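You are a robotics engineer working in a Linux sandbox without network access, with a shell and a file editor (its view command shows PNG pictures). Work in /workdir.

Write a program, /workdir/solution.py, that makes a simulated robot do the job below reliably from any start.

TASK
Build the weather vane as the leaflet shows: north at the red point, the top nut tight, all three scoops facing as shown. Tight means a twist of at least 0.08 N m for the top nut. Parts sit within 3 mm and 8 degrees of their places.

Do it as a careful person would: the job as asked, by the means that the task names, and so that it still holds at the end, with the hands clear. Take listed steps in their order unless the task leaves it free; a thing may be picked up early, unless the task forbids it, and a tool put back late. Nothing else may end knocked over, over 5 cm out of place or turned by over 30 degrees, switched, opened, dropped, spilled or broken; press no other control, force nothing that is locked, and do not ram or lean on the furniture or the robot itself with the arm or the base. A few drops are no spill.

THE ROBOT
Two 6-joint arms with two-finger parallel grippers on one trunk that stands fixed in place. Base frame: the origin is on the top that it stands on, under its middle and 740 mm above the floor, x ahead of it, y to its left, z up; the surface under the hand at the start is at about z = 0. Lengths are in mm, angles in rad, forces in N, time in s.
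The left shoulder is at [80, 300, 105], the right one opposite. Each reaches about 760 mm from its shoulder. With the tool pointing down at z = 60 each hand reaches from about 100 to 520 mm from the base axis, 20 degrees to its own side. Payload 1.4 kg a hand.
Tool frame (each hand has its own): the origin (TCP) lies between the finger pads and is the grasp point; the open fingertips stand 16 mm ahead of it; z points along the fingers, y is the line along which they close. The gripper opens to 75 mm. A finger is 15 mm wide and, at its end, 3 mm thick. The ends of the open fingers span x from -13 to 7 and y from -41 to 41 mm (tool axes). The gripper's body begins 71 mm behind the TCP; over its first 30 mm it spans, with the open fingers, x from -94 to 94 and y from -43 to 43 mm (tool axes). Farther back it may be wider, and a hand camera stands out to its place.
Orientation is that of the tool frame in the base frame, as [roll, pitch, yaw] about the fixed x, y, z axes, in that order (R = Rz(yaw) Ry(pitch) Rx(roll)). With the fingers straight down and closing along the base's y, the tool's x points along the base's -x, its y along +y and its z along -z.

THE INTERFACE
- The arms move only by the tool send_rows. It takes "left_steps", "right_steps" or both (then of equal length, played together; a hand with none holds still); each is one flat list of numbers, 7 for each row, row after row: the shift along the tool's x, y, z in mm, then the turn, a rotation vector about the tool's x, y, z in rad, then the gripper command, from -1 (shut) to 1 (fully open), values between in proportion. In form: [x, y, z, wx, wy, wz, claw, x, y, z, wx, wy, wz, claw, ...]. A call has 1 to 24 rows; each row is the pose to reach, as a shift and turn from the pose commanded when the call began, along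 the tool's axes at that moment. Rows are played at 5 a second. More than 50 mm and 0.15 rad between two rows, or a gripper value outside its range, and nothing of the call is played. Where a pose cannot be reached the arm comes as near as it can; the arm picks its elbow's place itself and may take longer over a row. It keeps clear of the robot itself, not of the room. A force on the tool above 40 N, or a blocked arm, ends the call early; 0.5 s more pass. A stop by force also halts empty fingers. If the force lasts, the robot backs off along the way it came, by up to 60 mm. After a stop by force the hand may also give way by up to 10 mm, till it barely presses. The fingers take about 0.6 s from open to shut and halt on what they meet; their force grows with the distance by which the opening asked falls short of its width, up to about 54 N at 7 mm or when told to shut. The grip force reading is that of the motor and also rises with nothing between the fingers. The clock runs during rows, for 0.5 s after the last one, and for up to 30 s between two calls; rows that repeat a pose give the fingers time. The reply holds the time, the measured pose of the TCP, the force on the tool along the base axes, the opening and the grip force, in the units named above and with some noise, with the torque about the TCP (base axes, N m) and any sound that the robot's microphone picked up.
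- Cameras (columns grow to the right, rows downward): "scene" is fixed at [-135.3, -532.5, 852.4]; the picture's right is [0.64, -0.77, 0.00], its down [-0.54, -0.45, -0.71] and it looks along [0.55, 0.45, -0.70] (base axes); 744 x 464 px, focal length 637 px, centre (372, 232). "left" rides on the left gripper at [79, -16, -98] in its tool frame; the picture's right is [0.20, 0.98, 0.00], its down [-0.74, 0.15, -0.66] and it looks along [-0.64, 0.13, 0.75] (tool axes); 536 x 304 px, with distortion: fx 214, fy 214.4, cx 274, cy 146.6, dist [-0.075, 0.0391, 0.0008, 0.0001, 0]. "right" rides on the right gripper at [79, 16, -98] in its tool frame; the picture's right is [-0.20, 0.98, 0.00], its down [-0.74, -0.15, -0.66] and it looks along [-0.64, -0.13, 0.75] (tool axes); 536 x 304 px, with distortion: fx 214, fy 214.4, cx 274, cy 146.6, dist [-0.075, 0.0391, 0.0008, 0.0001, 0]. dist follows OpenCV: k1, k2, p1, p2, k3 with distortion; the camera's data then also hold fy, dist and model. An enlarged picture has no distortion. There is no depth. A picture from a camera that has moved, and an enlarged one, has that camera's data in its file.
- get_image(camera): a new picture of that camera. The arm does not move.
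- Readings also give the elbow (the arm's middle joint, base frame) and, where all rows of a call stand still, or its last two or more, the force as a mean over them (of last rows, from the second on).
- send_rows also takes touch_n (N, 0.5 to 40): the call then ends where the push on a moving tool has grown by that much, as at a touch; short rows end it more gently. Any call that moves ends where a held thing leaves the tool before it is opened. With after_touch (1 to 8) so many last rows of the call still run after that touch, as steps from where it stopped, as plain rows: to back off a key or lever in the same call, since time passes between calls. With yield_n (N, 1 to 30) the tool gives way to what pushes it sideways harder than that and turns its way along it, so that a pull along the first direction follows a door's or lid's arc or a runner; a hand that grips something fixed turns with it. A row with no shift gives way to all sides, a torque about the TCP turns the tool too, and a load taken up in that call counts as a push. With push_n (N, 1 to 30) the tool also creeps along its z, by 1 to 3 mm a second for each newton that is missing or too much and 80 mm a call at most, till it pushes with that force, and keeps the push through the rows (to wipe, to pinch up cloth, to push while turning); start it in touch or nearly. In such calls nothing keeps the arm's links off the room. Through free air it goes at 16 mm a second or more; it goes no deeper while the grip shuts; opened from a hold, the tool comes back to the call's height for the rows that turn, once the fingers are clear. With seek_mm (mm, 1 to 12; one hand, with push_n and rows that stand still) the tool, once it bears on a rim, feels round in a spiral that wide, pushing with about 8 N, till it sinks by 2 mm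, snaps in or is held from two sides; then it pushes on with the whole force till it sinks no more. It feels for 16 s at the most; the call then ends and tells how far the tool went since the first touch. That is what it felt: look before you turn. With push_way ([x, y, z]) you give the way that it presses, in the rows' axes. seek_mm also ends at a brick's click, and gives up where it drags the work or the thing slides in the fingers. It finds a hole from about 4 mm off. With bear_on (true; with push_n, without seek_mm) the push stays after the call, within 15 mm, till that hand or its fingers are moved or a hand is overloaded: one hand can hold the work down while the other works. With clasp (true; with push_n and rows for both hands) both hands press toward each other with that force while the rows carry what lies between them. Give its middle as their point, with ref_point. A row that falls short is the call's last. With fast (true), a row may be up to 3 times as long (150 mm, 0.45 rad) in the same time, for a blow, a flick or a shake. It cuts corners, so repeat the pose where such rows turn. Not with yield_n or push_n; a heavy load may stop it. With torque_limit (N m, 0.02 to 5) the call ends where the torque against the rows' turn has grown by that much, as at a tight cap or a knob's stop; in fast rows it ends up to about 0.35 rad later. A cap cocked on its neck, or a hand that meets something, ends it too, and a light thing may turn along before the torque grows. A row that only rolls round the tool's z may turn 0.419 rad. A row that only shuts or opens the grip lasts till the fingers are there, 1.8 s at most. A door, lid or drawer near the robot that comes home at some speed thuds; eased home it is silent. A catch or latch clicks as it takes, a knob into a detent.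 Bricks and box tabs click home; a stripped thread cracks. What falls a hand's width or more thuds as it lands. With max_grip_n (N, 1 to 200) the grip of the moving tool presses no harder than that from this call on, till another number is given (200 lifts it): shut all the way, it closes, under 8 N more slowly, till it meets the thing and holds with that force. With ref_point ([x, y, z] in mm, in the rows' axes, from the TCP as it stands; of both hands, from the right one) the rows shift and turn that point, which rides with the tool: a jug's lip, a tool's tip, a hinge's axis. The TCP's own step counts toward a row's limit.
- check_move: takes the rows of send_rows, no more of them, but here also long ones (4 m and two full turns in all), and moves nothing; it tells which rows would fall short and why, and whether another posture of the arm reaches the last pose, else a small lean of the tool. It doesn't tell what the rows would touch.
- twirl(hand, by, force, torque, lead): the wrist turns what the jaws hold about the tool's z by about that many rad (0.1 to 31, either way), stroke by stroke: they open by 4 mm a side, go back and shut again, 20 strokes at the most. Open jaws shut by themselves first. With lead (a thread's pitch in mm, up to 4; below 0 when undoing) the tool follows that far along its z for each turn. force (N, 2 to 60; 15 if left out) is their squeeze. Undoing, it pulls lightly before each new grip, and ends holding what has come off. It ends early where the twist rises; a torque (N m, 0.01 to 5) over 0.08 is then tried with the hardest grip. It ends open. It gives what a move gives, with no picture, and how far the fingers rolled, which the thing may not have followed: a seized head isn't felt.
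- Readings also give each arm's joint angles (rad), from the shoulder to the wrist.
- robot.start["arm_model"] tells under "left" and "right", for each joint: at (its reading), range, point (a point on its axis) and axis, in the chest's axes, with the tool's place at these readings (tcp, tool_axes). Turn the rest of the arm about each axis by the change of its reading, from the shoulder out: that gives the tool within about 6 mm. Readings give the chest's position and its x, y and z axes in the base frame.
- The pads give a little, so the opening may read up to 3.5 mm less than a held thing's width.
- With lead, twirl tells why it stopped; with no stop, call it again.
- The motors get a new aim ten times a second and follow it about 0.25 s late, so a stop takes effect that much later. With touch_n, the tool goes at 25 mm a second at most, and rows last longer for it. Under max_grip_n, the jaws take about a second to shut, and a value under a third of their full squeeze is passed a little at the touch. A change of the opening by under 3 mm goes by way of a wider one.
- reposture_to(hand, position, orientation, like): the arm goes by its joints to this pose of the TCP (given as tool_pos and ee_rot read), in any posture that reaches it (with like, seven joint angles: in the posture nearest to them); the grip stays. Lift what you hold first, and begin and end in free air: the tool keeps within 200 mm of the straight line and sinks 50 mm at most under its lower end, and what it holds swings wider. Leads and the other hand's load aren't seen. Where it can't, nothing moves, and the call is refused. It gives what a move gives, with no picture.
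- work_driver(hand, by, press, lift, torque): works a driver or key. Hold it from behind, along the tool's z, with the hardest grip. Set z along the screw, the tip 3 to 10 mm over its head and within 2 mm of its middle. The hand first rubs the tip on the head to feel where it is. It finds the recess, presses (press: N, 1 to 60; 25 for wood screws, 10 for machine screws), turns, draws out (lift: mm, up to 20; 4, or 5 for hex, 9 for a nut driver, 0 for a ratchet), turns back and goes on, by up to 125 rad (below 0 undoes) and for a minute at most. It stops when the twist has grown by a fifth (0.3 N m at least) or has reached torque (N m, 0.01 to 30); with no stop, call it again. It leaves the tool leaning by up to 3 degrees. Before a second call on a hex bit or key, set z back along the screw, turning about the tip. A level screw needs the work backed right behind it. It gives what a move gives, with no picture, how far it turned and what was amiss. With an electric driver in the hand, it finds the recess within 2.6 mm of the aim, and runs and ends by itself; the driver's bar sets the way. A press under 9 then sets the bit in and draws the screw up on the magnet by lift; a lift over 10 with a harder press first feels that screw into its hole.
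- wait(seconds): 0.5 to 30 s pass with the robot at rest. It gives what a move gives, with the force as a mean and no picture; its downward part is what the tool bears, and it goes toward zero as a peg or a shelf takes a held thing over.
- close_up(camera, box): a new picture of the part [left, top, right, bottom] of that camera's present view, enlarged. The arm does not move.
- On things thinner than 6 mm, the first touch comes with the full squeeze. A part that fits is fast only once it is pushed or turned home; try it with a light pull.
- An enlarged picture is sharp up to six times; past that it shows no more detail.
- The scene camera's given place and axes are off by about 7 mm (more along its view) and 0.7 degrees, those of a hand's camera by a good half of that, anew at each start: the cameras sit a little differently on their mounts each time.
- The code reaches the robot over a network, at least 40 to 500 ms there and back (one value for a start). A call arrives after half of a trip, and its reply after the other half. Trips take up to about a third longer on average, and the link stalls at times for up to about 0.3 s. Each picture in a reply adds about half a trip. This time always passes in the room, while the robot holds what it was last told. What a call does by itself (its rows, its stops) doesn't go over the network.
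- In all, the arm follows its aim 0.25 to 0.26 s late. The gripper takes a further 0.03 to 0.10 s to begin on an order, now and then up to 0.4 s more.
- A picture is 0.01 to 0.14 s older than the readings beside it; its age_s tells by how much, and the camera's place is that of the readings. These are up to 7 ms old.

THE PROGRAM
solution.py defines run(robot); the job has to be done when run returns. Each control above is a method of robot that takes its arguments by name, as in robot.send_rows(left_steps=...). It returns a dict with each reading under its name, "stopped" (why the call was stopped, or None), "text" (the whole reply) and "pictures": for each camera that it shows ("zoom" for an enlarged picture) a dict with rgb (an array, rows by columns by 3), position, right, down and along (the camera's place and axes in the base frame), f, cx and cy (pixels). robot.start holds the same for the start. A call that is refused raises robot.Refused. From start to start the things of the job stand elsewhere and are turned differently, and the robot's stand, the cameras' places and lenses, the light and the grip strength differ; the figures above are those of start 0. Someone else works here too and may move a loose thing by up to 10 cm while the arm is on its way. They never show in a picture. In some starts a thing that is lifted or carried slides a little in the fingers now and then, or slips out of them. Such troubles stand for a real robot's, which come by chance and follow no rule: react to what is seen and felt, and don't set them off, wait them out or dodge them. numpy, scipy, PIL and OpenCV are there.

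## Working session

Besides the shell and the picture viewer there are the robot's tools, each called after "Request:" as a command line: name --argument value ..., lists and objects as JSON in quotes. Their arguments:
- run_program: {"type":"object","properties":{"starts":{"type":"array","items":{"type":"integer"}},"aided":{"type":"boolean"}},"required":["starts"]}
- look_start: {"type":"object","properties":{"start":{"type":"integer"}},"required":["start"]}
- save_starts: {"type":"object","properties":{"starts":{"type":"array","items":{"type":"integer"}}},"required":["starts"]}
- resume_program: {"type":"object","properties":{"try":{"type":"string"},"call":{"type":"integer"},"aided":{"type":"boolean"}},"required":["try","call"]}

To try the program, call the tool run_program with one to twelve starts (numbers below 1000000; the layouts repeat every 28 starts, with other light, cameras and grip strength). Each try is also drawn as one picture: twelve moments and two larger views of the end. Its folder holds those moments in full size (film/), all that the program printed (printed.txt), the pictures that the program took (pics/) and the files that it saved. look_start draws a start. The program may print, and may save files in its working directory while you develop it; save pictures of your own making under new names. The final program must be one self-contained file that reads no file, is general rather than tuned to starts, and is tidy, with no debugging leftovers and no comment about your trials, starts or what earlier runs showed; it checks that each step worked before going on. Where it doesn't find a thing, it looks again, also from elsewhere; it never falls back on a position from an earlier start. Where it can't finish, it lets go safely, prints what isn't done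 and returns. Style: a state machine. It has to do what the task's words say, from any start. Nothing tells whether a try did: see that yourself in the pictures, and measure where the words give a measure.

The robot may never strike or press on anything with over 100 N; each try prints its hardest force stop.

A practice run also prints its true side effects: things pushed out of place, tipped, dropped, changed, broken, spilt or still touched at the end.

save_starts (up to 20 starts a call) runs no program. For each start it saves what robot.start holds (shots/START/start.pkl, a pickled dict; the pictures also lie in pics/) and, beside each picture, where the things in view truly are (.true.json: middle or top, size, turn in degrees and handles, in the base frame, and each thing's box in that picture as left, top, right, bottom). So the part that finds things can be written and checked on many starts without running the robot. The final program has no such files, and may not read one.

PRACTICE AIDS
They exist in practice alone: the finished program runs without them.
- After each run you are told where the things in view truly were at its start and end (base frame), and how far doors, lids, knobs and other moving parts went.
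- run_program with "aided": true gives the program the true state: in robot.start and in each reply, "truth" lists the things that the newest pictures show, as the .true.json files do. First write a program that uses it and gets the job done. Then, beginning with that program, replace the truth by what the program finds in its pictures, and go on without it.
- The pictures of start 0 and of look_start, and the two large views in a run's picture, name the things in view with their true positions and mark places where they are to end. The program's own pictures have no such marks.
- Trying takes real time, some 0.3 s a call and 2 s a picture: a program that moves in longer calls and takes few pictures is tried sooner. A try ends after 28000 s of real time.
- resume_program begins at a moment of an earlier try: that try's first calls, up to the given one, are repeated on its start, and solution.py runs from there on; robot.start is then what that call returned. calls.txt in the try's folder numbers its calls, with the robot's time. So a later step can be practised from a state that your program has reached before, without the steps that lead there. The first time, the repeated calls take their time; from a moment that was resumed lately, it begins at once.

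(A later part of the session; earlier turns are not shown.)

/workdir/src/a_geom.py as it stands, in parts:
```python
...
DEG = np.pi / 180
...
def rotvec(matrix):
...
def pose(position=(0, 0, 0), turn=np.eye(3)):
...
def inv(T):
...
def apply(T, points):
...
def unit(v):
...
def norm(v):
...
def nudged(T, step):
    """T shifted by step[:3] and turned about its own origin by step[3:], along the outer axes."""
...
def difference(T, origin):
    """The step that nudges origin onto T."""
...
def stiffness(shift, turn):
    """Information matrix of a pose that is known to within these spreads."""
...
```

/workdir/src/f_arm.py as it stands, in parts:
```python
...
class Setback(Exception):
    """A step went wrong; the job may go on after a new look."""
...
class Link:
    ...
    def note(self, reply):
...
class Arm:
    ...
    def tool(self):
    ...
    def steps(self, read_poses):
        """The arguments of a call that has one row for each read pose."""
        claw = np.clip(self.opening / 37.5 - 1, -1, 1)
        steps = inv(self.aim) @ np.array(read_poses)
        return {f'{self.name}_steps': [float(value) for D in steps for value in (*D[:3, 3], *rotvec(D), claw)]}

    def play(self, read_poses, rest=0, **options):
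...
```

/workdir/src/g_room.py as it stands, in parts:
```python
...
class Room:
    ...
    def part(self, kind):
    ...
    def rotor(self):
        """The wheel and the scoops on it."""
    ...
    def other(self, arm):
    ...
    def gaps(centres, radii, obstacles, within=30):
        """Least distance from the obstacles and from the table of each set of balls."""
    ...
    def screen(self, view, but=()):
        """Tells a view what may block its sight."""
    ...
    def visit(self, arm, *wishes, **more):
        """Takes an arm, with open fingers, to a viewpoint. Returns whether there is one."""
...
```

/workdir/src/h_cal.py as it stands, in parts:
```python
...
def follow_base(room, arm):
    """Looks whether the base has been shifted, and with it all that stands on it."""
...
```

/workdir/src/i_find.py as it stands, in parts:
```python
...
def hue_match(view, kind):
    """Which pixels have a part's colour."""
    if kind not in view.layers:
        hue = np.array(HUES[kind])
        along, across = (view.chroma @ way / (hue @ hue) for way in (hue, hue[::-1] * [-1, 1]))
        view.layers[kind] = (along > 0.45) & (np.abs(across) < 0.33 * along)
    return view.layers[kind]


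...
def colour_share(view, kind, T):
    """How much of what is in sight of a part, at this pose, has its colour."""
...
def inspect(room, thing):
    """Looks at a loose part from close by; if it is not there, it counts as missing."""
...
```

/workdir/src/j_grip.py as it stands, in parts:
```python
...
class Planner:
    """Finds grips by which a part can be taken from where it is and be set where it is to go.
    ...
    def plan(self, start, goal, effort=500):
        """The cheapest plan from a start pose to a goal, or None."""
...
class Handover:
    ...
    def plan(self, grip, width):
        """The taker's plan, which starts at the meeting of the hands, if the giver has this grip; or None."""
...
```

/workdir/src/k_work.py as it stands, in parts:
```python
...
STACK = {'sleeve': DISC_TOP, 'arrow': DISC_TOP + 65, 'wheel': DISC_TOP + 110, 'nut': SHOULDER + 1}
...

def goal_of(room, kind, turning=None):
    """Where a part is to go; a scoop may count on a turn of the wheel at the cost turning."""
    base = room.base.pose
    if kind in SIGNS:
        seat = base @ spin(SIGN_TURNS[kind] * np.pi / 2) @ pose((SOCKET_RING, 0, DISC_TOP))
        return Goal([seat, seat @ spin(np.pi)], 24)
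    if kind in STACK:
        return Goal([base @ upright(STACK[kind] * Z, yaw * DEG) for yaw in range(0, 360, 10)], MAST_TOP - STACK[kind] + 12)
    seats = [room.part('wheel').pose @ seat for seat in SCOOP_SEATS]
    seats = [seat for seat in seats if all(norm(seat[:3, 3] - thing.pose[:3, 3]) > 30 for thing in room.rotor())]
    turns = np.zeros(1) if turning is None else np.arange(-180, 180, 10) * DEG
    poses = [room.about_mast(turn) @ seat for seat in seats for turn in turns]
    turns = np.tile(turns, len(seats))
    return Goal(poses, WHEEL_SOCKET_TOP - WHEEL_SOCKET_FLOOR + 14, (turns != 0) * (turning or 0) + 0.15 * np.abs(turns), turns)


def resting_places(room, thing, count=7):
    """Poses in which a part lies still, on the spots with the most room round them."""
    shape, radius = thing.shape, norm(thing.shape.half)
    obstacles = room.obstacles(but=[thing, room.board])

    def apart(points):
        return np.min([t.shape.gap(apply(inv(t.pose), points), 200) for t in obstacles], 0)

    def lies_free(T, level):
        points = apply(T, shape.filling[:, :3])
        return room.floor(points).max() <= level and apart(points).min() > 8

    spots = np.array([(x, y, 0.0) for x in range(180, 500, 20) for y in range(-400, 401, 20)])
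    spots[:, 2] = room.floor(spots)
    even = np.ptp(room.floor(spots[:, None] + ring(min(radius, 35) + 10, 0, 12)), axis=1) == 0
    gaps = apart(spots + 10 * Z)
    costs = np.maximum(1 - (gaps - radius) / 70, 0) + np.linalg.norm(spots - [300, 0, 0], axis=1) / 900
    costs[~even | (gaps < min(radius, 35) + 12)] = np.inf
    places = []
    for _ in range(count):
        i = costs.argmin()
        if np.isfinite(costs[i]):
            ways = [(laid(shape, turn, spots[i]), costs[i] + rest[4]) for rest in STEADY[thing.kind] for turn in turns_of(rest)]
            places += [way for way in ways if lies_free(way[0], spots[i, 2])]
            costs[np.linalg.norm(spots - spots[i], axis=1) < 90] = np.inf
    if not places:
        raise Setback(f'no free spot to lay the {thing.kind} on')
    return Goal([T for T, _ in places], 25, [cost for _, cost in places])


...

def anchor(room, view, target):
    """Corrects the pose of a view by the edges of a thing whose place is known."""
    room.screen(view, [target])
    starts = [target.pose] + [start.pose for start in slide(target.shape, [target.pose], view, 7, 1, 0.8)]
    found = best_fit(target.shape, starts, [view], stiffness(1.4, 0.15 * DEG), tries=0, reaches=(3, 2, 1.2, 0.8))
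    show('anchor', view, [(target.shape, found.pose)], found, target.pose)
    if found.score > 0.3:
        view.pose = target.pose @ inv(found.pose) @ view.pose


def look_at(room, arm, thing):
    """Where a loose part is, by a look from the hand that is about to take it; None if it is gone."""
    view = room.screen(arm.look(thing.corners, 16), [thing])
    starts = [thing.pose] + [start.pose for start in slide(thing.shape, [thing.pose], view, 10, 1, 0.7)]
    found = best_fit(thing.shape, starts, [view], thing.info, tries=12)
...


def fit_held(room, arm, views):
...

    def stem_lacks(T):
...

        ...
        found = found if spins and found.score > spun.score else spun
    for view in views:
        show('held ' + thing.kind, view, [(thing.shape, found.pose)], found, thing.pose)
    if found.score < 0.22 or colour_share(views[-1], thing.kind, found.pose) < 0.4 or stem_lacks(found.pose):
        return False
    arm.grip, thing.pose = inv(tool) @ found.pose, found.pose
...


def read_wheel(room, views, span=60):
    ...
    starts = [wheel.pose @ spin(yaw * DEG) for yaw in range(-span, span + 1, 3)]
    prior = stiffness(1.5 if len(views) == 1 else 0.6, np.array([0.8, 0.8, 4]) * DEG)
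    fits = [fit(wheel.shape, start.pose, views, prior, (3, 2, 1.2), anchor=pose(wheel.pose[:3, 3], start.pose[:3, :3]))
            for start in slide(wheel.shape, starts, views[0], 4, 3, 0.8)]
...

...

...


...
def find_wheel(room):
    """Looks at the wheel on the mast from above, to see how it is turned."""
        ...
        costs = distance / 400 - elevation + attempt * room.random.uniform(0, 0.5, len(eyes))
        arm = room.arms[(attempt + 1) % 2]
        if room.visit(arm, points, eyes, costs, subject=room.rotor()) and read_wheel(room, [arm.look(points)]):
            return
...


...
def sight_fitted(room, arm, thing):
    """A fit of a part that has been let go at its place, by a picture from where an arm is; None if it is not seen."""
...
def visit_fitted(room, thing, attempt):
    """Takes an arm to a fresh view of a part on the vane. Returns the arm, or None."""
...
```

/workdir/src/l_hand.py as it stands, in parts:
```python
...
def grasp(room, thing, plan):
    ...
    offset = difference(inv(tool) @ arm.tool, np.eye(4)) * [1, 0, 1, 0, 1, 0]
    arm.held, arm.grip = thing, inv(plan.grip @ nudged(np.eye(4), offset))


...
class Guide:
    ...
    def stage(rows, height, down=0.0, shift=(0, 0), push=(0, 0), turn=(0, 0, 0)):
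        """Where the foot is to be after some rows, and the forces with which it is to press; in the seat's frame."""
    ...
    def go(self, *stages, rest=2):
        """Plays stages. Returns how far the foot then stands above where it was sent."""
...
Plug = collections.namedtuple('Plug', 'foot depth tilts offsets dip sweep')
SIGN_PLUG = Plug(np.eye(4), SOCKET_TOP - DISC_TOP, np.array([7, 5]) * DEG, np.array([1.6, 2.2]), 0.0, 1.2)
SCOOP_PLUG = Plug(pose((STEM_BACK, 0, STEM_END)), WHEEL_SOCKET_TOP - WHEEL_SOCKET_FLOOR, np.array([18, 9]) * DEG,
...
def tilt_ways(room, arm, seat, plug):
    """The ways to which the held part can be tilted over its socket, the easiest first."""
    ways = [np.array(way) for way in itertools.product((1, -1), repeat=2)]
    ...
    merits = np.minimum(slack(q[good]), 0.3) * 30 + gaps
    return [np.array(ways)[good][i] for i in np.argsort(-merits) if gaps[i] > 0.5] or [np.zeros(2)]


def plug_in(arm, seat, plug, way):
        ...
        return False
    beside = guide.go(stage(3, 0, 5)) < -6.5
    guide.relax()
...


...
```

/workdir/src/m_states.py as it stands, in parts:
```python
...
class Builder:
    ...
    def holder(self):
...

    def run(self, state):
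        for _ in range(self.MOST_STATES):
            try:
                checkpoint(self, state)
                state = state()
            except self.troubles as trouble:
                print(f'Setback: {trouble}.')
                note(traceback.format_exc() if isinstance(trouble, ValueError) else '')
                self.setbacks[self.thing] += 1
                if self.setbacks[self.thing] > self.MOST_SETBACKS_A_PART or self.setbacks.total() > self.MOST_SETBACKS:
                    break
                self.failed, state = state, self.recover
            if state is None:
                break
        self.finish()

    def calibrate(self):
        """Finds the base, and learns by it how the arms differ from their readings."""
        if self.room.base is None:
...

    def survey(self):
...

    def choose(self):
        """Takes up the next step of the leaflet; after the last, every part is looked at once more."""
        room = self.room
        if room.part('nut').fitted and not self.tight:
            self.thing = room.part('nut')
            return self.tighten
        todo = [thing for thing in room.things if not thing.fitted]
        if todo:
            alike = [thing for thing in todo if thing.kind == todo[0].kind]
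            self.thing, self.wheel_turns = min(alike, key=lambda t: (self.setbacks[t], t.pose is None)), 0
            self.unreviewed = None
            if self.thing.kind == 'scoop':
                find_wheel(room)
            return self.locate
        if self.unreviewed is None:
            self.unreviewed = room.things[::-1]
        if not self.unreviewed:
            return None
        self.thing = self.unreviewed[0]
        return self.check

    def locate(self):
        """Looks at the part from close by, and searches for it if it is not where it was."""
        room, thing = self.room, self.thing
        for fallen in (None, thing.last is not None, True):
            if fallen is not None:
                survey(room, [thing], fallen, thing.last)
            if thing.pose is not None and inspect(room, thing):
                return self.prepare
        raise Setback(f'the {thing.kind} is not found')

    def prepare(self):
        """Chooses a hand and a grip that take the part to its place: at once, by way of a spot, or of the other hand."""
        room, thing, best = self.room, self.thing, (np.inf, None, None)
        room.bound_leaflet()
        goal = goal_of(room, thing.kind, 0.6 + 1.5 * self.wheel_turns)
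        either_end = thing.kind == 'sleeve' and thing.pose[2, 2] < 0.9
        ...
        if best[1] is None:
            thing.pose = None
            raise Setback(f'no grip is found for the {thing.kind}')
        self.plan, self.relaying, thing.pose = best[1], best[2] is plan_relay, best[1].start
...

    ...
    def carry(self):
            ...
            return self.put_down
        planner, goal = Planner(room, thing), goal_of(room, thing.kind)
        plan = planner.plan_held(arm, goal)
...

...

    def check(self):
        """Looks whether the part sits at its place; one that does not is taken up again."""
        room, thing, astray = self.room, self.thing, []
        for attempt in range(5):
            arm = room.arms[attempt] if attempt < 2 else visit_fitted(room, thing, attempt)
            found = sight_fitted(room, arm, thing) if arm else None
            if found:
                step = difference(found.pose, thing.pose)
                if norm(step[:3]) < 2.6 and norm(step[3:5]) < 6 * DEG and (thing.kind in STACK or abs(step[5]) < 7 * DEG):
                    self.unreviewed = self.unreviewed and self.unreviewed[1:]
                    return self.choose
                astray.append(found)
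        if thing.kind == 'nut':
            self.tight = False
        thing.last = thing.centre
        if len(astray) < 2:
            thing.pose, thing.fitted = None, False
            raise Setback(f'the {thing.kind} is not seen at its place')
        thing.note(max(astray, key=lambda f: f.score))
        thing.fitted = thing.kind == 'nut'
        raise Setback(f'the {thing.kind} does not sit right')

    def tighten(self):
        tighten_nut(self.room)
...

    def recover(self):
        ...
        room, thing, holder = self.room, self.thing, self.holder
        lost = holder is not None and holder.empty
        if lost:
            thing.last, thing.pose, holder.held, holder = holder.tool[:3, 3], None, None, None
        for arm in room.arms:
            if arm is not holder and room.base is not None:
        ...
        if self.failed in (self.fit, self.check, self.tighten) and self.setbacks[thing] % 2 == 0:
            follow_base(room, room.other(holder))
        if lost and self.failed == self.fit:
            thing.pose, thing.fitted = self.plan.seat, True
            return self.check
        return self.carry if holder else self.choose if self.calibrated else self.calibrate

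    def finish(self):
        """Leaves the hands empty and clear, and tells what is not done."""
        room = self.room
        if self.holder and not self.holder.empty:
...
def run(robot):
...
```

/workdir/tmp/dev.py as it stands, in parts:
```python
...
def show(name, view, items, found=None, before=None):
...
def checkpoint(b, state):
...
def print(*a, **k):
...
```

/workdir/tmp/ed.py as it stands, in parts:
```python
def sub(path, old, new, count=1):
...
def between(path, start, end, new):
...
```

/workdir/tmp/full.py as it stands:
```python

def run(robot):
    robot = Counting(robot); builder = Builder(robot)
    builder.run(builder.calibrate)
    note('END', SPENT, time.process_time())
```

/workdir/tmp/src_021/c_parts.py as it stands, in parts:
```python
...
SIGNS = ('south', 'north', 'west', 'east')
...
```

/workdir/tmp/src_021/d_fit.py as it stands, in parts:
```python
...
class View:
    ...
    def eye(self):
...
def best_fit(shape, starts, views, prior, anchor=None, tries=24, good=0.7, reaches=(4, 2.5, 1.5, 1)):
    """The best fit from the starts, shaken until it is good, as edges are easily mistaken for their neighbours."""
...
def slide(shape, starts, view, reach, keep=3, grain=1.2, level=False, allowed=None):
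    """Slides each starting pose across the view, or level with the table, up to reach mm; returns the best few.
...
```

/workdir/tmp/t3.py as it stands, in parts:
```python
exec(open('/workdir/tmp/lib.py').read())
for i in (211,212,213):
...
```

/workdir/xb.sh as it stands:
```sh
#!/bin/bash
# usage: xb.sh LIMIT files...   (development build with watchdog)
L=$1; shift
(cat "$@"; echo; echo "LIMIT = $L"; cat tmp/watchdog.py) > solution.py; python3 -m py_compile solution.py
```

```bash
cd /workdir; cp -r src tmp/src_023; cat tmp/ed.py; cat > tmp/e1.py <<'EOF'
import sys; sys.path.insert(0,'/workdir/tmp')
from ed import *
sub('src/f_arm.py',"""        steps = inv(self.aim) @ np.array(read_poses)
        return {f'{self.name}_steps': [float(value) for D in steps for value in (*D[:3, 3], *rotvec(D), claw)]}
""","""        rows, turn = [], np.zeros(3)
        for step in inv(self.aim) @ np.array(read_poses):
            short = rotvec(step)
            turn = short if norm(short - turn) < np.pi else short - 2 * np.pi * unit(short)
            rows += [*step[:3, 3], *turn, claw]
        return {f'{self.name}_steps': [float(value) for value in rows]}
""")
sub('src/i_find.py',"""        view.layers[kind] = (along > 0.45) & (np.abs(across) < 0.33 * along)
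""","""        leeway = np.where(view.rgb.max(2) > 247, 0.52, 0.33)
        view.layers[kind] = (along > 0.45) & (np.abs(across) < leeway * along)
""")
sub('src/i_find.py','''    """Which pixels have a part's colour."""''','''    """Which pixels have a part's colour; an overexposed one may be farther off."""''')
sub('src/k_work.py','''def goal_of(room, kind, turning=None):
    """Where a part is to go; a scoop may count on a turn of the wheel at the cost turning."""
    base = room.base.pose
''','''def goal_of(room, thing, turning=None):
    """Where a part is to go; a scoop may count on a turn of the wheel at the cost turning."""
    base, kind = room.base.pose, thing.kind
''')
sub('src/k_work.py',"""if all(norm(seat[:3, 3] - thing.pose[:3, 3]) > 30 for thing in room.rotor())]""",
"""if all(norm(seat[:3, 3] - t.pose[:3, 3]) > 30 or t is thing for t in room.rotor())]""")
sub('src/k_work.py','''def resting_places(''','''def seat_near(room, thing, T):
    """Of the places that a part may have on the vane, the one nearest to a pose."""
    return min(goal_of(room, thing).poses, key=lambda seat: norm((seat - T)[:3] * [20, 20, 20, 1]))


def resting_places(''')
between('src/k_work.py','def anchor(','def look_at(','''# The wheel sits loosely on the mast, and tips by about this much.
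WHEEL_PLAY = 1.7 * DEG


def anchor(room, view, target):
    """Corrects the pose of a view by the edges of a thing whose place is known. Returns whether it shows them."""
    room.screen(view, [target])
    starts = [target.pose] + [start.pose for start in slide(target.shape, [target.pose], view, 7, 1, 0.8)]
    loose = target.kind == 'wheel'
    prior = stiffness(1.4, np.array([WHEEL_PLAY, WHEEL_PLAY, 0.4 * DEG]) if loose else 0.15 * DEG)
    found = best_fit(target.shape, starts, [view], prior, None, 6 * loose, 0.62, (3, 2, 1.2, 0.8))
    show('anchor', view, [(target.shape, found.pose)], found, target.pose)
    if found.score > 0.3:
        view.pose = target.pose @ inv(found.pose) @ view.pose
    return found.score > 0.3


''')
sub('src/k_work.py',"""    if found.score < 0.22 or colour_share(views[-1], thing.kind, found.pose) < 0.4 or stem_lacks(found.pose):
""","""    if found.score < 0.22 or max(colour_share(view, thing.kind, found.pose) for view in views) < 0.4 or stem_lacks(found.pose):
""")
sub('src/k_work.py',"""    prior = stiffness(1.5 if len(views) == 1 else 0.6, np.array([0.8, 0.8, 4]) * DEG)
""","""    prior = stiffness(1.5 if len(views) == 1 else 0.6, np.array([WHEEL_PLAY, WHEEL_PLAY, 4 * DEG]))
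""")
sub('src/k_work.py',"""        arm = room.arms[(attempt + 1) % 2]
        if room.visit(""","""        arm = min(room.arms if attempt % 2 else room.arms[::-1], key=lambda a: a.held is not None)
        if room.visit(""")
sub('src/k_work.py',"""    for view in views:
        anchor(room, view, target)
    if not fit_held""","""    if not any([anchor(room, view, target) for view in views]):
        raise Setback(f'the {target.kind} is not seen where it was')
    if not fit_held""")
sub('src/l_hand.py',"np.array([1.6, 2.2]), 0.0, 1.2)","np.array([1.6, 2.2]), 0.0, 1.6)")
sub('src/l_hand.py','''the easiest first."""''','''the easiest first and then those across from it."""''')
sub('src/l_hand.py',"""    return [np.array(ways)[good][i] for i in np.argsort(-merits) if gaps[i] > 0.5] or [np.zeros(2)]
""","""    ways = [np.array(ways)[good][i] for i in np.argsort(-merits) if gaps[i] > 0.5] or [np.zeros(2)]
    return ways[:1] + sorted(ways[1:], key=lambda way: way[0] == ways[0][0])
""")
sub('src/l_hand.py',"beside = guide.go(stage(3, 0, 5)) < -6.5","beside = guide.go(stage(3, 0, 4.5)) < -7.5")
sub('src/l_hand.py',"""    arm.held, arm.grip = thing, inv(plan.grip @ nudged(np.eye(4), offset))
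""","""    arm.held, arm.grip, thing.fitted = thing, inv(plan.grip @ nudged(np.eye(4), offset)), False
""")
M='src/m_states.py'
between(M,'    def run(self, state):','    def calibrate(','''    def run(self, state):
        for _ in range(self.MOST_STATES):
            try:
                checkpoint(self, state)
                state = state()
            except self.troubles as trouble:
                note(traceback.format_exc() if isinstance(trouble, ValueError) else '')
                self.count(trouble)
                self.failed, state = state, self.recover
            if not state or self.setbacks[self.thing] > self.MOST_SETBACKS_A_PART or self.setbacks.total() > self.MOST_SETBACKS:
                break
        self.finish()

    def count(self, setback):
        print(f'Setback: {setback}.')
        self.setbacks[self.thing] += 1

''')
between(M,'    def choose(self):','    def prepare(','''    def choose(self):
        """Takes up the next step of the leaflet; after the last, all that could come off is looked at once more."""
        room = self.room
        if room.part('nut').fitted and not self.tight:
            self.thing = room.part('nut')
            return self.tighten
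        todo = [thing for thing in room.things if not thing.fitted]
        if todo:
            alike = [thing for thing in todo if thing.kind == todo[0].kind]
            self.thing = min(alike, key=lambda t: (self.setbacks[t] // 3, t is not self.thing, t.pose is None))
            self.unreviewed, self.wheel_turns = None, 0
            if self.thing.kind == 'scoop':
                find_wheel(room)
            return self.locate
        if self.unreviewed is None:
            self.unreviewed = [thing for thing in room.things[::-1] if thing.kind in (*SIGNS, 'nut', 'scoop')]
        if not self.unreviewed:
            return None
        self.thing = self.unreviewed[0]
        return self.check

    def locate(self):
        """Looks at the part from close by, and searches for it if it is not where it was; at last on the vane."""
        room, thing = self.room, self.thing
        for fallen in (None, thing.last is not None, True):
            if fallen is not None:
                survey(room, [thing], fallen, thing.last)
            if thing.pose is not None and inspect(room, thing):
                return self.prepare
        if thing.last is not None:
            seat = seat_near(room, thing, pose(thing.last))
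            if norm(apply(seat, thing.shape.middle) - thing.last) < 40:
                thing.pose, thing.fitted = seat, True
        raise Setback(f'the {thing.kind} is not found')

''')
sub(M,"goal = goal_of(room, thing.kind, 0.6 + 1.5 * self.wheel_turns)","goal = goal_of(room, thing, None if thing.fitted else 0.6 + 1.5 * self.wheel_turns)")
sub(M,"""            thing.pose = None
            raise Setback(f'no grip""","""            thing.pose = thing.pose if thing.fitted else None
            raise Setback(f'no grip""")
sub(M,"planner, goal = Planner(room, thing), goal_of(room, thing.kind)","planner, goal = Planner(room, thing), goal_of(room, thing)")
between(M,'    def check(self):','    def tighten(','''    def check(self):
        """Looks whether the part sits at its place; one that does not is taken up again, or the nut turned on."""
        room, thing, astray = self.room, self.thing, []
        if thing.kind != 'nut':
            thing.pose = seat_near(room, thing, thing.pose)
        for attempt in range(5):
            arm = room.arms[attempt] if attempt < 2 else visit_fitted(room, thing, attempt)
            found = sight_fitted(room, arm, thing) if arm else None
            if found:
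                step = difference(found.pose, thing.pose)
                if norm(step[:3]) < 2.6 and norm(step[3:5]) < 6 * DEG and (thing.kind in STACK or abs(step[5]) < 7 * DEG):
                    self.unreviewed = self.unreviewed and self.unreviewed[1:]
                    return self.choose
                astray.append(found)
        self.tight &= thing.kind != 'nut'
        if len(astray) < 2:
            thing.last, thing.pose, thing.fitted = thing.centre, None, False
            raise Setback(f'the {thing.kind} is not seen at its place')
        thing.note(max(astray, key=lambda f: f.score))
        self.count(f'the {thing.kind} does not sit right')
        return self.choose if thing.kind == 'nut' else self.prepare

''')
sub(M,"""            follow_base(room, room.other(holder))
        if lost and self.failed == self.fit:
            thing.pose, thing.fitted = self.plan.seat, True
            return self.check
        return self.carry if holder else self.choose if self.calibrated else self.calibrate
""","""            follow_base(room, room.other(holder))
        if self.failed == self.fit and thing.kind == 'scoop':
            find_wheel(room)
        if lost and self.failed == self.fit:
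            thing.pose, thing.fitted = self.plan.seat, True
        if holder or thing and thing.fitted:
            return self.carry if holder else self.check
        return self.choose if self.calibrated else self.calibrate
""")
EOF
python3 tmp/e1.py; grep -n "goal_of" src/*.py tmp/*.py | grep -v "^tmp/e" | cut -c1-160; cat src/j_grip.py
```

```text
def sub(path, old, new, count=1):
    s = open('/workdir/src/' + path).read()
    assert s.count(old) >= 1, (path, old[:60])
    assert count != 1 or s.count(old) == 1, ('ambiguous', path, old[:60])
    open('/workdir/src/' + path, 'w').write(s.replace(old, new))
def between(path, start, end, new):
    s = open('/workdir/src/' + path).read()
    i = s.index(start); k = s.index(end, i) if end else len(s)
    open('/workdir/src/' + path, 'w').write(s[:i] + new + s[k:])
src/k_work.py:12:def goal_of(room, kind, turning=None):
src/m_states.py:88:        goal = goal_of(room, thing.kind, 0.6 + 1.5 * self.wheel_turns)
src/m_states.py:138:        planner, goal = Planner(room, thing), goal_of(room, thing.kind)
tmp/d2.py:8:        goal=goal_of(room,th.kind,0.6); ends=np.isfinite(P.reach(arm,P.grips[free],goal).min(1)).sum() if free else 0
tmp/d2.py:14:    for t in room.things[:ORDER.index(kind)]: t.pose=goal_of(room,t.kind).poses[0]; t.fitted=True
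tmp/dr.py:10:        g=goal_of(room,t.kind); t.pose=g.poses[rnd.integers(len(g.poses))]; t.fitted=True
tmp/x1.py:13:        goal = goal_of(room, kind)
tmp/x4.py:8:    goal = goal_of(room, kind)
tmp/x5.py:20:    goal = goal_of(room, kind)
tmp/y1.py:15:        if t.kind in SIGNS and t.pose is None: t.pose = goal_of(room, t.kind).poses[0]
tmp/y1.py:16:        if t.kind in STACK: t.pose = pose(goal_of(room, t.kind).poses[0][:3, 3], t.pose[:3, :3])


# ---------------------------------------------------------------- choosing a grip

BACK_OFF = 48.0


@functools.cache
def grip_table(kind):
    """Tool poses in a part's frame that grip it, with the part's width between the pads and a cost."""
    rows = []

    def add(turn, point, width, cost, depths):
        for depth, extra in depths:
            rows.append((pose(point, turn) @ pose((np.interp(depth, (6, 14), (3, 0)), 0, -depth)), width, cost + extra))

    def lean_turn(heading, lean):
        return leaning((0, 0, 0), heading * DEG, lean * DEG)[:3, :3]

    if kind in SIGNS:
        for heading, lean, (height, cost) in itertools.product((90, 270), range(-90, 91, 10), ((33, 0), (39, 0.7))):
            add(lean_turn(heading, lean), (0, 0, height), 5, cost + abs(lean - 10) / 90, ((6, 0), (11, 0.3)))
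        for heading, lean, (height, cost) in itertools.product((0, 180), range(-120, 121, 10), ((31, 1.2), (22, 1.4))):
            add(lean_turn(heading, lean), (0, 0, height), 34, cost + abs(lean) / 200, ((7, 0), (11, 0.2), (13, 0.5)))
            if 70 <= abs(lean) <= 110:
                add(lean_turn(heading, lean), (0, 0, height), 34, cost + abs(abs(lean) - 90) / 40, ((15.5, 1), (17, 1.3)))
    elif kind == 'scoop':
        for twist, lean, flip in itertools.product(range(-75, 76, 15), range(-180, 180, 15), (0, 180)):
            turn = rot(X * twist * DEG) @ lean_turn(180, lean) @ rot(Z * flip * DEG)
            cost = abs(twist) / 70 + 0.3 * bool(flip) + abs(lean - 55) / 200
            add(turn, (-1.5, 0, 0), 40, cost, ((6, 0), (10, 0.4), (12.5, 1.2)))
        for heading, lean, height in itertools.product(range(0, 360, 90), range(-180, 180, 15), (-27, -31)):
            add(lean_turn(heading, lean), (STEM_BACK, 0, height), 6.4, 1.5, ((10, 0), (13.5, 0.3)))
    else:
        width, heights, ideal = {'sleeve': (18, ((55, 0), (44, 0.4)), 45),
                                 'arrow': (19, ((33, 0), (27, 0.3)), 35),
                                 'wheel': (24, ((13, 0), (15.5, 0.3), (18, 0.7)), 30),
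                                 'nut': (26, ((11, 0), (15, 0.1)), 35)}[kind]
        for heading, lean, (height, cost) in itertools.product(range(0, 360, 15), range(-60, 121, 10), heights):
            add(lean_turn(heading, lean), (0, 0, height), width, cost + abs(lean - ideal) / 80, ((6, 0), (10.5, 0.3)))
        # A part that has fallen over is taken from its underside: the wheel by a spoke, the others by their feet.
        for heading, lean in itertools.product(range(0, 360, 30), range(60, 241, 20)):
            if kind != 'wheel':
                add(lean_turn(heading, lean), (0, 0, 9), width, 1.8, ((7, 0), (12, 0.3)))
            elif heading % 60 == 0:
                add(lean_turn(heading, lean), spun(np.array([42.0, 0, 4]), (heading + 180 * (heading % 120 > 0)) * DEG), 8, 2.5, ((8, 0),))
    poses, widths, costs = (np.array(column) for column in zip(*rows))
    good = np.ones(len(poses), bool)
    for width in np.unique(widths):
        for spare, back in ((3, 0), (14, 0), (14, 12), (14, 25)):
            balls, some = hand_balls(0, width + spare), good & (widths == width)
            centres = carried(balls, poses[some] @ pose(-back * Z))
            good[some] = (SHAPES[kind].gap(centres, balls[:, 3] + 1) - balls[:, 3]).min(1) > 0.8
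    return poses[good], widths[good], costs[good]


def raised_by(T, heights):
    """Poses (..., 4, 4) moved up by each of the heights, which make a new last axis."""
    return T[..., None, :, :] + np.array([pose(Z * height) - np.eye(4) for height in heights])


def backed_by(T, distances):
    return T[..., None, :, :] @ np.array([pose(-Z * distance) for distance in distances])


def strain(q, grace=0.0):
    """The cost of a row of postures (..., n, 6): none where all joints are well inside their ranges."""
    spare = comfort(q).min(-1)
    return np.where(spare > -grace, 1.5 * np.maximum(1 - spare / 0.22, 0) ** 2 + 0.1 * np.abs(q[..., 0, 4]), np.inf)


def squeeze(gap, least):
    """The cost of passing an obstacle at this distance."""
    return float(1.5 * max(1 - (gap - least) / 8, 0) ** 2) if gap > least else np.inf


class Goal:
    """Poses that will do for a part, their costs, and how far above them its way down begins.

    turns tell for each pose how far the wheel has to be turned first.
    """

    def __init__(self, poses, rise, costs=0.0, turns=0.0):
        self.poses, self.rise = np.array(poses), rise
        self.costs, self.turns = np.zeros(len(self.poses)) + costs, np.zeros(len(self.poses)) + turns


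class Plan:
    """Which arm takes a part by which grip, how much wider it opens, and to which pose of a goal it goes."""

    def __init__(self, arm, start, grip, width, spare, goal, choice, cost):
        self.arm, self.start, self.grip, self.width, self.spare, self.cost = arm, start, grip, width, spare, cost
        self.seat, self.rise, self.turn = goal.poses[choice], goal.rise, goal.turns[choice]


class Planner:
    """Finds grips by which a part can be taken from where it is and be set where it is to go.

    A daring one lets the hand brush what is near, and come within the sweep of the arrow.
    """

    def __init__(self, room, thing, daring=False):
        self.room, self.thing, self.least = room, thing, -1.5 if daring else 1.0
        self.grips, self.widths, self.costs = grip_table(thing.kind)
        self.obstacles = [t for t in room.obstacles(but=[thing]) if not (daring and t.kind == 'sweep')]

    @staticmethod
    def taking(arm, tools):
        return arm.joints(np.concatenate([backed_by(tools, (0, 12, 28, BACK_OFF)), raised_by(tools, (20,))], -3))

    def ways_to_take(self, arm, start):
        """The grips that may serve, by a quick test of the room for the hand; and the costs and postures of all."""
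        postures = self.taking(arm, start @ self.grips)
        costs = self.costs + strain(postures) + self.thing.shunning(arm, start @ self.grips)
        for width in np.unique(self.widths):
            balls, some = hand_balls(arm.side, width + 8), np.nonzero((self.widths == width) & np.isfinite(costs))[0]
            balls = np.vstack([balls[:-45:3], balls[-45:]])
            if len(some):
                gaps = self.room.gaps(carried(balls, start @ self.grips[some]), balls[:, 3], self.obstacles, 2)
                costs[some[gaps <= self.least]] = np.inf
        return np.nonzero(np.isfinite(costs))[0], costs, postures

    def room_to_take(self, arm, q, width):
        """The cost of the room round the open fingers, and how much wider than the part they open."""
        best = np.inf, 0
        for spare, extra in ((24, 0), (14, 0.3), (8, 0.9)):
            gap = self.room.clearance(arm, q, hand_balls(arm.side, width + spare), self.obstacles, 10)
            best = min(best, (extra + squeeze(gap.min(), self.least), spare))
            if best[0] <= extra + 0.3:
                break
        return best

    def room_to_set(self, arm, grip, width, goal, choice, grace=0.0):
        """The cost of the room round the hand on its way down to a pose of the goal and back."""
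        tool, heights = goal.poses[choice] @ grip, np.linspace(0, goal.rise, int(goal.rise / 30) + 2)
        q = arm.joints(np.concatenate([backed_by(tool, (0, 15, 35)), raised_by(tool, heights[1:])]))
        if comfort(q).min() <= -grace:
            return np.inf
        move, rotor = self.room.about_mast(goal.turns[choice]), self.room.rotor()
        obstacles = [thing.moved(move) if thing in rotor else thing for thing in self.obstacles]
        gap = self.room.clearance(arm, q, hand_balls(arm.side, width + 9), obstacles, 10).min()
        return squeeze(gap, self.least - 30 * grace)

    @staticmethod
    def reach(arm, grips, goal, grace=0.0):
        """The cost of the arm's postures at a goal, for each grip and each of its poses."""
        ends = arm.joints(raised_by(goal.poses[None] @ grips[:, None], (0, goal.rise)))
        return goal.costs + strain(ends, grace) + 0.15 * np.nan_to_num(np.abs(ends[..., 0, 5]))

    def plan(self, start, goal, effort=500):
        """The cheapest plan from a start pose to a goal, or None."""
        pairs, postures = [], {}
        for arm in self.room.arms:
            some, costs, postures[arm.side] = self.ways_to_take(arm, start)
            total = costs[some, None] + self.reach(arm, self.grips[some], goal)
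            pairs += [(total[i, k], arm.side, some[i], k) for i, k in zip(*np.nonzero(np.isfinite(total)))]
        best, taken, checks = None, {}, 0
        for cost, side, i, k in sorted(pairs):
            if checks > effort or (best and best.cost <= cost + 0.1):
                break
            arm = self.room.arms[side < 0]
            if (side, i) not in taken:
                taken[side, i], checks = self.room_to_take(arm, postures[side][i], self.widths[i]), checks + 1
            cost += taken[side, i][0]
            if cost < (best.cost - 0.1 if best else np.inf):
                cost, checks = cost + self.room_to_set(arm, self.grips[i], self.widths[i], goal, k), checks + 1
                if cost < (best.cost if best else np.inf):
                    best = Plan(arm, start, self.grips[i], self.widths[i], taken[side, i][1], goal, k, cost)
        return best

    def plan_held(self, arm, goal, grace=0.04):
        """The cheapest plan for the part as it now lies in the hand, or None."""
        grip, width, best = inv(arm.grip), arm.reading('grip_width') + 1.5, None
        costs = self.reach(arm, grip[None], goal, grace)[0]
        for k in np.argsort(costs)[:60]:
            if costs[k] >= (best.cost - 0.1 if best else np.inf):
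                break
            cost = costs[k] + self.room_to_set(arm, grip, width, goal, k, grace)
            if cost < (best.cost if best else np.inf):
                best = Plan(arm, self.thing.pose, grip, width, 9, goal, k, cost)
        return best


class Handover:
    """Plans by which a part passes from the hand of the giver to the other one, and on to its goal."""

    SPARE = 16

    def __init__(self, planner, giver, goal):
        self.planner, self.room, self.goal = planner, planner.room, goal
        self.giver, self.taker = giver, planner.room.other(giver)
        self.totals = planner.costs[:, None] + planner.reach(self.taker, planner.grips, goal)

    def apart(self, grip, width, some):
        """How far the taker, coming in for some of its grips, keeps from the giver, which then lets go and draws back."""
        held, left = (hand_balls(self.giver.side, width + spare) for spare in (0, 9))
        giving = Cloud(np.vstack([placed(held, grip)] + [placed(left, T) for T in backed_by(grip, (0, 15, 35))]))
        gaps, widths = np.full(len(some), 10.0), self.planner.widths[some]
        for width, (spare, back) in itertools.product(np.unique(widths), ((0, 0), (self.SPARE, 0), (self.SPARE, 25))):
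            balls, alike = hand_balls(self.taker.side, width + spare), (widths == width) & (gaps > 0)
            centres = carried(balls, self.planner.grips[some[alike]] @ pose(-back * Z))
            gaps[alike] = np.minimum(gaps[alike], (giving.gap(centres, balls[:, 3] + 10) - balls[:, 3]).min(1))
        return gaps

    def meeting(self, grips, widths, count=5000):
        """A pose of the part, low over a free spot, at which both hands can hold it by their grips; or None."""
        room, arms = self.room, (self.giver, self.taker)
        poses = np.tile(np.eye(4), (count, 1, 1))
        poses[:, :3, :3] = Rotation.from_quat(room.random.normal(size=(count, 4))).as_matrix()
        poses[:, :3, 3] = room.random.uniform((190, -260, 90), (430, 260, 330), (count, 3))
        q = [arm.joints(backed_by(poses @ grip, (0, BACK_OFF))) for arm, grip in zip(arms, grips)]
        over_vane = np.linalg.norm(poses[:, :2, 3] - room.base.pose[:2, 3], axis=1) < 130
        costs = strain(q[0]) + strain(q[1]) + poses[:, 2, 3] / 300 + over_vane
        loads = [hand_balls(arm.side, width + self.SPARE) for arm, width in zip(arms, widths)]
        obstacles = self.planner.obstacles + [Thing('sweep', ROTOR_SWEEP, room.base.pose)]

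        def roomy(i, own, other):
            links = room.bulk(arms[other].body(q[other][i], np.zeros((0, 4))))
            return room.clearance(arms[own], q[own][i], loads[own], obstacles + [links]).min() > 18

        return next((poses[i] for i in np.argsort(costs)[:80] if np.isfinite(costs[i]) and roomy(i, 0, 1) and roomy(i, 1, 0)), None)

    def plan(self, grip, width):
        """The taker's plan, which starts at the meeting of the hands, if the giver has this grip; or None."""
        planner, costs = self.planner, self.totals.min(1)
        some = np.argsort(costs)[:min(np.isfinite(costs).sum(), 300)]
        extras = {i: squeeze(gap, 0.5) for i, gap in zip(some, self.apart(grip, width, some)) if gap > 0.5}
        meetings = 0
        for i in sorted(extras, key=lambda i: costs[i] + extras[i])[:40]:
            settings = [(self.totals[i, k] + planner.room_to_set(self.taker, planner.grips[i], planner.widths[i], self.goal, k), k)
                        for k in np.argsort(self.totals[i])[:4] if np.isfinite(self.totals[i, k])]
            cost, k = min(settings)
            if np.isfinite(cost) and meetings < 5:
                meetings, meeting = meetings + 1, self.meeting((grip, planner.grips[i]), (width, planner.widths[i]))
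                if meeting is not None:
                    return Plan(self.taker, meeting, planner.grips[i], planner.widths[i], self.SPARE, self.goal, k, cost + extras[i])
        return None


def plan_handover(planner, start, goal):
    """A plan that picks a part up so that the other hand can take it over, or None."""
    plans = []
    for arm in planner.room.arms:
        some, costs, postures = planner.ways_to_take(arm, start)
        ways = [(i, *planner.room_to_take(arm, postures[i], planner.widths[i])) for i in sorted(some, key=costs.item)[:80]]
        ways = sorted((costs[i] + cost, i, spare) for i, cost, spare in ways if np.isfinite(cost))
        handover = Handover(planner, arm, goal) if ways else None
        for cost, i, spare in ways[:4] + ways[4:40:4]:
            onward = handover.plan(planner.grips[i], planner.widths[i])
            if onward:
                ending = Goal([onward.seat], onward.rise, turns=onward.turn)
                plans.append(Plan(arm, start, planner.grips[i], planner.widths[i], spare, ending, 0, cost + onward.cost))
                break
    return min(plans, key=lambda plan: plan.cost, default=None)Traceback (most recent call last):
  File "/workdir/tmp/e1.py", line 3, in <module>
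    sub('src/f_arm.py',"""        steps = inv(self.aim) @ np.array(read_poses)
    ~~~^^^^^^^^^^^^^^^^^^^^^^^^^^^^^^^^^^^^^^^^^^^^^^^^^^^^^^^^^^^^^^^^^^^^^^^
            return {f'{self.name}_steps': [float(value) for D in steps for value in (*D[:3, 3], *rotvec(D), claw)]}
            ^^^^^^^^^^^^^^^^^^^^^^^^^^^^^^^^^^^^^^^^^^^^^^^^^^^^^^^^^^^^^^^^^^^^^^^^^^^^^^^^^^^^^^^^^^^^^^^^^^^^^^^
    ...<5 lines>...
            return {f'{self.name}_steps': [float(value) for value in rows]}
            ^^^^^^^^^^^^^^^^^^^^^^^^^^^^^^^^^^^^^^^^^^^^^^^^^^^^^^^^^^^^^^^
    """)
    ^^^^
  File "/workdir/tmp/ed.py", line 2, in sub
    s = open('/workdir/src/' + path).read()
        ~~~~^^^^^^^^^^^^^^^^^^^^^^^^
FileNotFoundError: [Errno 2] No such file or directory: '/workdir/src/src/f_arm.py'
```

```bash
cd /workdir; sed -i "s#'src/#'#g" tmp/e1.py; python3 tmp/e1.py; python3 - <<'EOF'
import sys; sys.path.insert(0,'/workdir/tmp')
from ed import *
M='m_states.py'
sub(M,"""        if lost and self.failed == self.fit:
            thing.pose, thing.fitted = self.plan.seat, True
        if holder or""","""        if holder or""")
sub(M,"""        lost = holder is not None and holder.empty
        if lost:
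            thing.last, thing.pose, holder.held, holder = holder.tool[:3, 3], None, None, None
""","""        if holder and holder.empty:
            thing.last, thing.fitted, holder.held, holder = holder.tool[:3, 3], self.failed == self.fit, None, None
            thing.pose = self.plan.seat if thing.fitted else None
""")
EOF
sed -i 's/goal_of(room,t.kind)/goal_of(room,t)/' tmp/dr.py; cat tmp/mk.py; cd tmp/m_start0; time python3 ../mk.py 3 9 2>&1 | tail -30 | cut -c1-200
```

```text
# kinematic dry run of the state machine: python3 mk.py STATE.pkl   (run inside a scratch folder)
import sys,glob,pickle,time; sys.path[:0]=['/workdir/tmp']
from mock import Mock
for _f in sorted(glob.glob('/workdir/src/*.py'))+['/workdir/tmp/dev.py']: exec(compile(open(_f).read(),_f,'exec'))
show=report=lambda *a,**k:None
LINES=[]
print=builtins.print
def note(*a): LINES.append(' '.join(map(str,a)))
CUR=['']; SPENT={}; LAST=[time.process_time()]
def checkpoint(b,state):
    SPENT[CUR[0]]=SPENT.get(CUR[0],0)+time.process_time()-LAST[0]; LAST[0]=time.process_time(); CUR[0]=state.__name__; B[0]=b; STROKES[0]=0
B=[None]; STROKES=[0]
class M(Mock):
    def send_rows(s,**k):
        r=Mock.send_rows(s,**k)
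        for h in ('left','right'):
            if h+'_steps' in k:
                r[h+'_wrist_torque']=[0,0,0]
                if k[h+'_steps'][-1]==-1:
                    arm=B[0].room.arms[h=='right']
                    r[h+'_grip_width']=25 if CUR[0]=='tighten' else 0 if CUR[0]=='turn' else B[0].plan.width-1.5
                    if CUR[0]=='tighten': STROKES[0]+=1; r[h+'_wrist_torque']=[0,0,0.2*(B[0].room.part('nut').pose[2,3]<159.1)]
        return r
survey=lambda *a,**k:None
def inspect(room,thing):
    centre, size = thing.centre, norm(thing.shape.half)
    for arm in sorted(room.arms, key=lambda a: norm(centre[:2] - [60, 300 * a.side])):
        eyes, _, elevation, distance = room.around(centre, (150 + size / 2, 300), (30 * DEG, 80 * DEG))
        if room.visit(arm, thinned(thing.corners, 12) + 3 * Z, eyes, distance / 200 + np.abs(elevation - 55 * DEG), margin=18, subject=[thing]): break
    return True
look_at=lambda room,arm,thing:thing.pose
def fit_held(room,arm,views):
    arm.held.pose=arm.tool@arm.grip; return True
read_wheel=lambda *a:True
anchor=lambda *a:None
sight_fitted=lambda room,arm,thing:Fit(thing.pose,.8)
_pi=plug_in; plug_in=lambda *a:_pi(*a) or True
_sv=side_view
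def side_view(*a):
    r=_sv(*a)
    if len(r)<2: note('NO SIDE VIEW')
    return r
def setup(path):
    m=M(0); st=pickle.load(open(path,'rb'))
    for h,a in zip(('left','right'),st['arms']):
        m.r[h+'_tool_pos']=list(a['aim'][:3,3]); m.r[h+'_ee_rot']=list(Rotation.from_matrix(a['aim'][:3,:3]).as_euler('xyz')); m.r[h+'_grip_width']=a['opening']
        m.M[h]=a['mount']
    m.start=m.r; b=Builder(m); b.room,_=load(m,path); b.calibrated=True
    return m,b

def layout(n):
    m,b=setup('/workdir/runs/018_start56/cal.pkl'); room=b.room; tr=all_truth(n); rnd=np.random.default_rng(n)
    room.things=[Thing(k,SHAPES[k]) for k in ORDER]
    c=[t for t in tr if 'base' in t['name']][0]['centre']; room.set_base(upright((c[0],c[1],11))); used=[]
    for th in room.things:
        c=[t for t in tr if th.kind in t['name'] and not any(t is u for u in used)]
        if not c:
            th.pose=laid(th.shape,rot(Y*-75*DEG) if th.kind=='scoop' else np.eye(3),np.array([300+50*len(used)%150,-330,11.])); used.append(None); note('GUESS',th.kind); continue
        t=c[0]; used.append(t); place=np.r_[t['centre'][:2],t['foot_top_z'][0]]
        if th.kind=='scoop':
            th.pose=laid(th.shape,rot(Z*(t['yaw']+90)*DEG)@rot(-Y*t['tilt']*DEG),place)
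            if t['tilt']>20: th.pose=laid(th.shape,th.pose[:3,:3],np.r_[place[:2],room.floor(place)])
        elif th.kind=='sleeve' and t['tilt']>45: th.pose=laid(th.shape,rot(Z*t['yaw']*DEG)@rot(Y*np.pi/2),np.r_[place[:2],t['centre'][2]-9])
        elif th.kind=='wheel': th.pose=upright(np.r_[place[:2],max(place[2],room.floor(place))],t['yaw']*DEG)
        else: th.pose=laid(th.shape,rot(Z*(t['yaw']*DEG+(np.pi/2 if th.kind in SIGNS else 0))),place)
    return m,b
def summary(tag,m):
    odd=[l for l in LINES if l and not l.startswith('stroke') and (not l.startswith('plan') or not l.endswith(' plan') or float(l.split()[4])>2.8)]
    print(tag,'t%.0f'%m.r['clock'],{k:round(v) for k,v in SPENT.items() if v>12} or '','; '.join(l.replace('plan ','').replace(' turn 0.0','').replace(' plan','').replace('cost ','').replace('lean ','/').replace('left','L').replace('right','R') for l in odd),flush=True)
if __name__=='__main__':
  for n in sys.argv[1:]:
    LINES.clear(); SPENT.clear(); m,b=layout(int(n)); b.MOST_SETBACKS_A_PART=2
    b.run(b.choose); summary(n,m)
Setback: the base is not seen where it was.
Setback: the base is not seen where it was.
Setback: the base is not seen where it was.
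Not done: south, north, west, east, sleeve, arrow, wheel, nut, scoop, scoop, scoop, tightening the nut.
3 t57  base shift 0.19 [-25.32 -60.34   0.     0.     0.    -0.39]
Setback: the base is not seen where it was.
Setback: the base is not seen where it was.
Setback: the base is not seen where it was.
Not done: south, north, west, east, sleeve, arrow, wheel, nut, scoop, scoop, scoop, tightening the nut.
9 t57  base shift 0.14 [ 12.82 -59.36   0.     0.     0.    -1.01]
real	0m8.300s
user	0m9.397s
sys	0m0.217s
```

```bash
cd /workdir; sed -i 's/^anchor=lambda \*a:None/anchor=lambda *a:True/' tmp/mk.py; grep -h "^END" runs/023*/log.txt | cut -c1-200; ls -l --time-style=full-iso runs/023*/log.txt runs/023*/solution.py | awk '{print $7,$9}' | cut -c1-9,19-; cd tmp/m_start0; time python3 ../mk.py 3 9 2>&1 | tail -30 | cut -c1-200
```

```text
END {'send_rows': [432, 1741.060000000001], 'close_up': [162, 239.36], 'get_image': [13, 17.849999999999994], 'check_move': [14, 7.210000000000001]} 182.860901961
END {'send_rows': [425, 1564.7100000000005], 'close_up': [164, 209.43000000000006], 'get_image': [8, 10.13], 'check_move': [14, 5.459999999999999]} 190.307886425
END {'send_rows': [822, 2718.310000000001], 'close_up': [219, 228.97000000000006], 'get_image': [127, 125.74000000000007], 'check_move': [19, 8.700000000000001]} 292.22430151
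END {'send_rows': [447, 1550.2799999999995], 'close_up': [157, 198.00000000000003], 'get_image': [8, 9.45], 'check_move': [15, 7.109999999999999]} 200.179326116
END {'send_rows': [411, 1468.8499999999992], 'close_up': [155, 194.1299999999999], 'get_image': [15, 20.270000000000003], 'check_move': [12, 4.85]} 169.621496392
END {'send_rows': [649, 2567.78], 'close_up': [228, 310.76000000000016], 'get_image': [75, 89.89000000000001], 'check_move': [15, 7.9]} 373.382998934
END {'send_rows': [418, 1557.9899999999998], 'close_up': [152, 166.60999999999993], 'get_image': [5, 5.94], 'check_move': [14, 7.210000000000001]} 193.990071917
03:49:15. runs/023_start109/log.txt
03:10:38. runs/023_start109/solution.py
03:46:05. runs/023_start58/log.txt
03:10:59. runs/023_start58/solution.py
04:09:09. runs/023_start63/log.txt
03:10:59. runs/023_start63/solution.py
03:45:59. runs/023_start73/log.txt
03:10:57. runs/023_start73/solution.py
03:43:55. runs/023_start74/log.txt
03:10:57. runs/023_start74/solution.py
04:08:39. runs/023_start84/log.txt
03:10:37. runs/023_start84/solution.py
03:45:04. runs/023_start92/log.txt
03:10:39. runs/023_start92/solution.py
03:23:06. runs/023_start96/log.txt
03:10:39. runs/023_start96/solution.py
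The weather vane is built.
3 t713  
The weather vane is built.
9 t725  scoop R 3.0 /33 turn 80.0
real	0m20.391s
user	0m25.472s
sys	0m0.154s
```

```bash
cd /workdir; cp -r src tmp/src_025; ./xb.sh 3000 src/*.py tmp/dev.py tmp/full.py; python3 -m pyflakes solution.py 2>/dev/null | head
```

```text
(no output)
```

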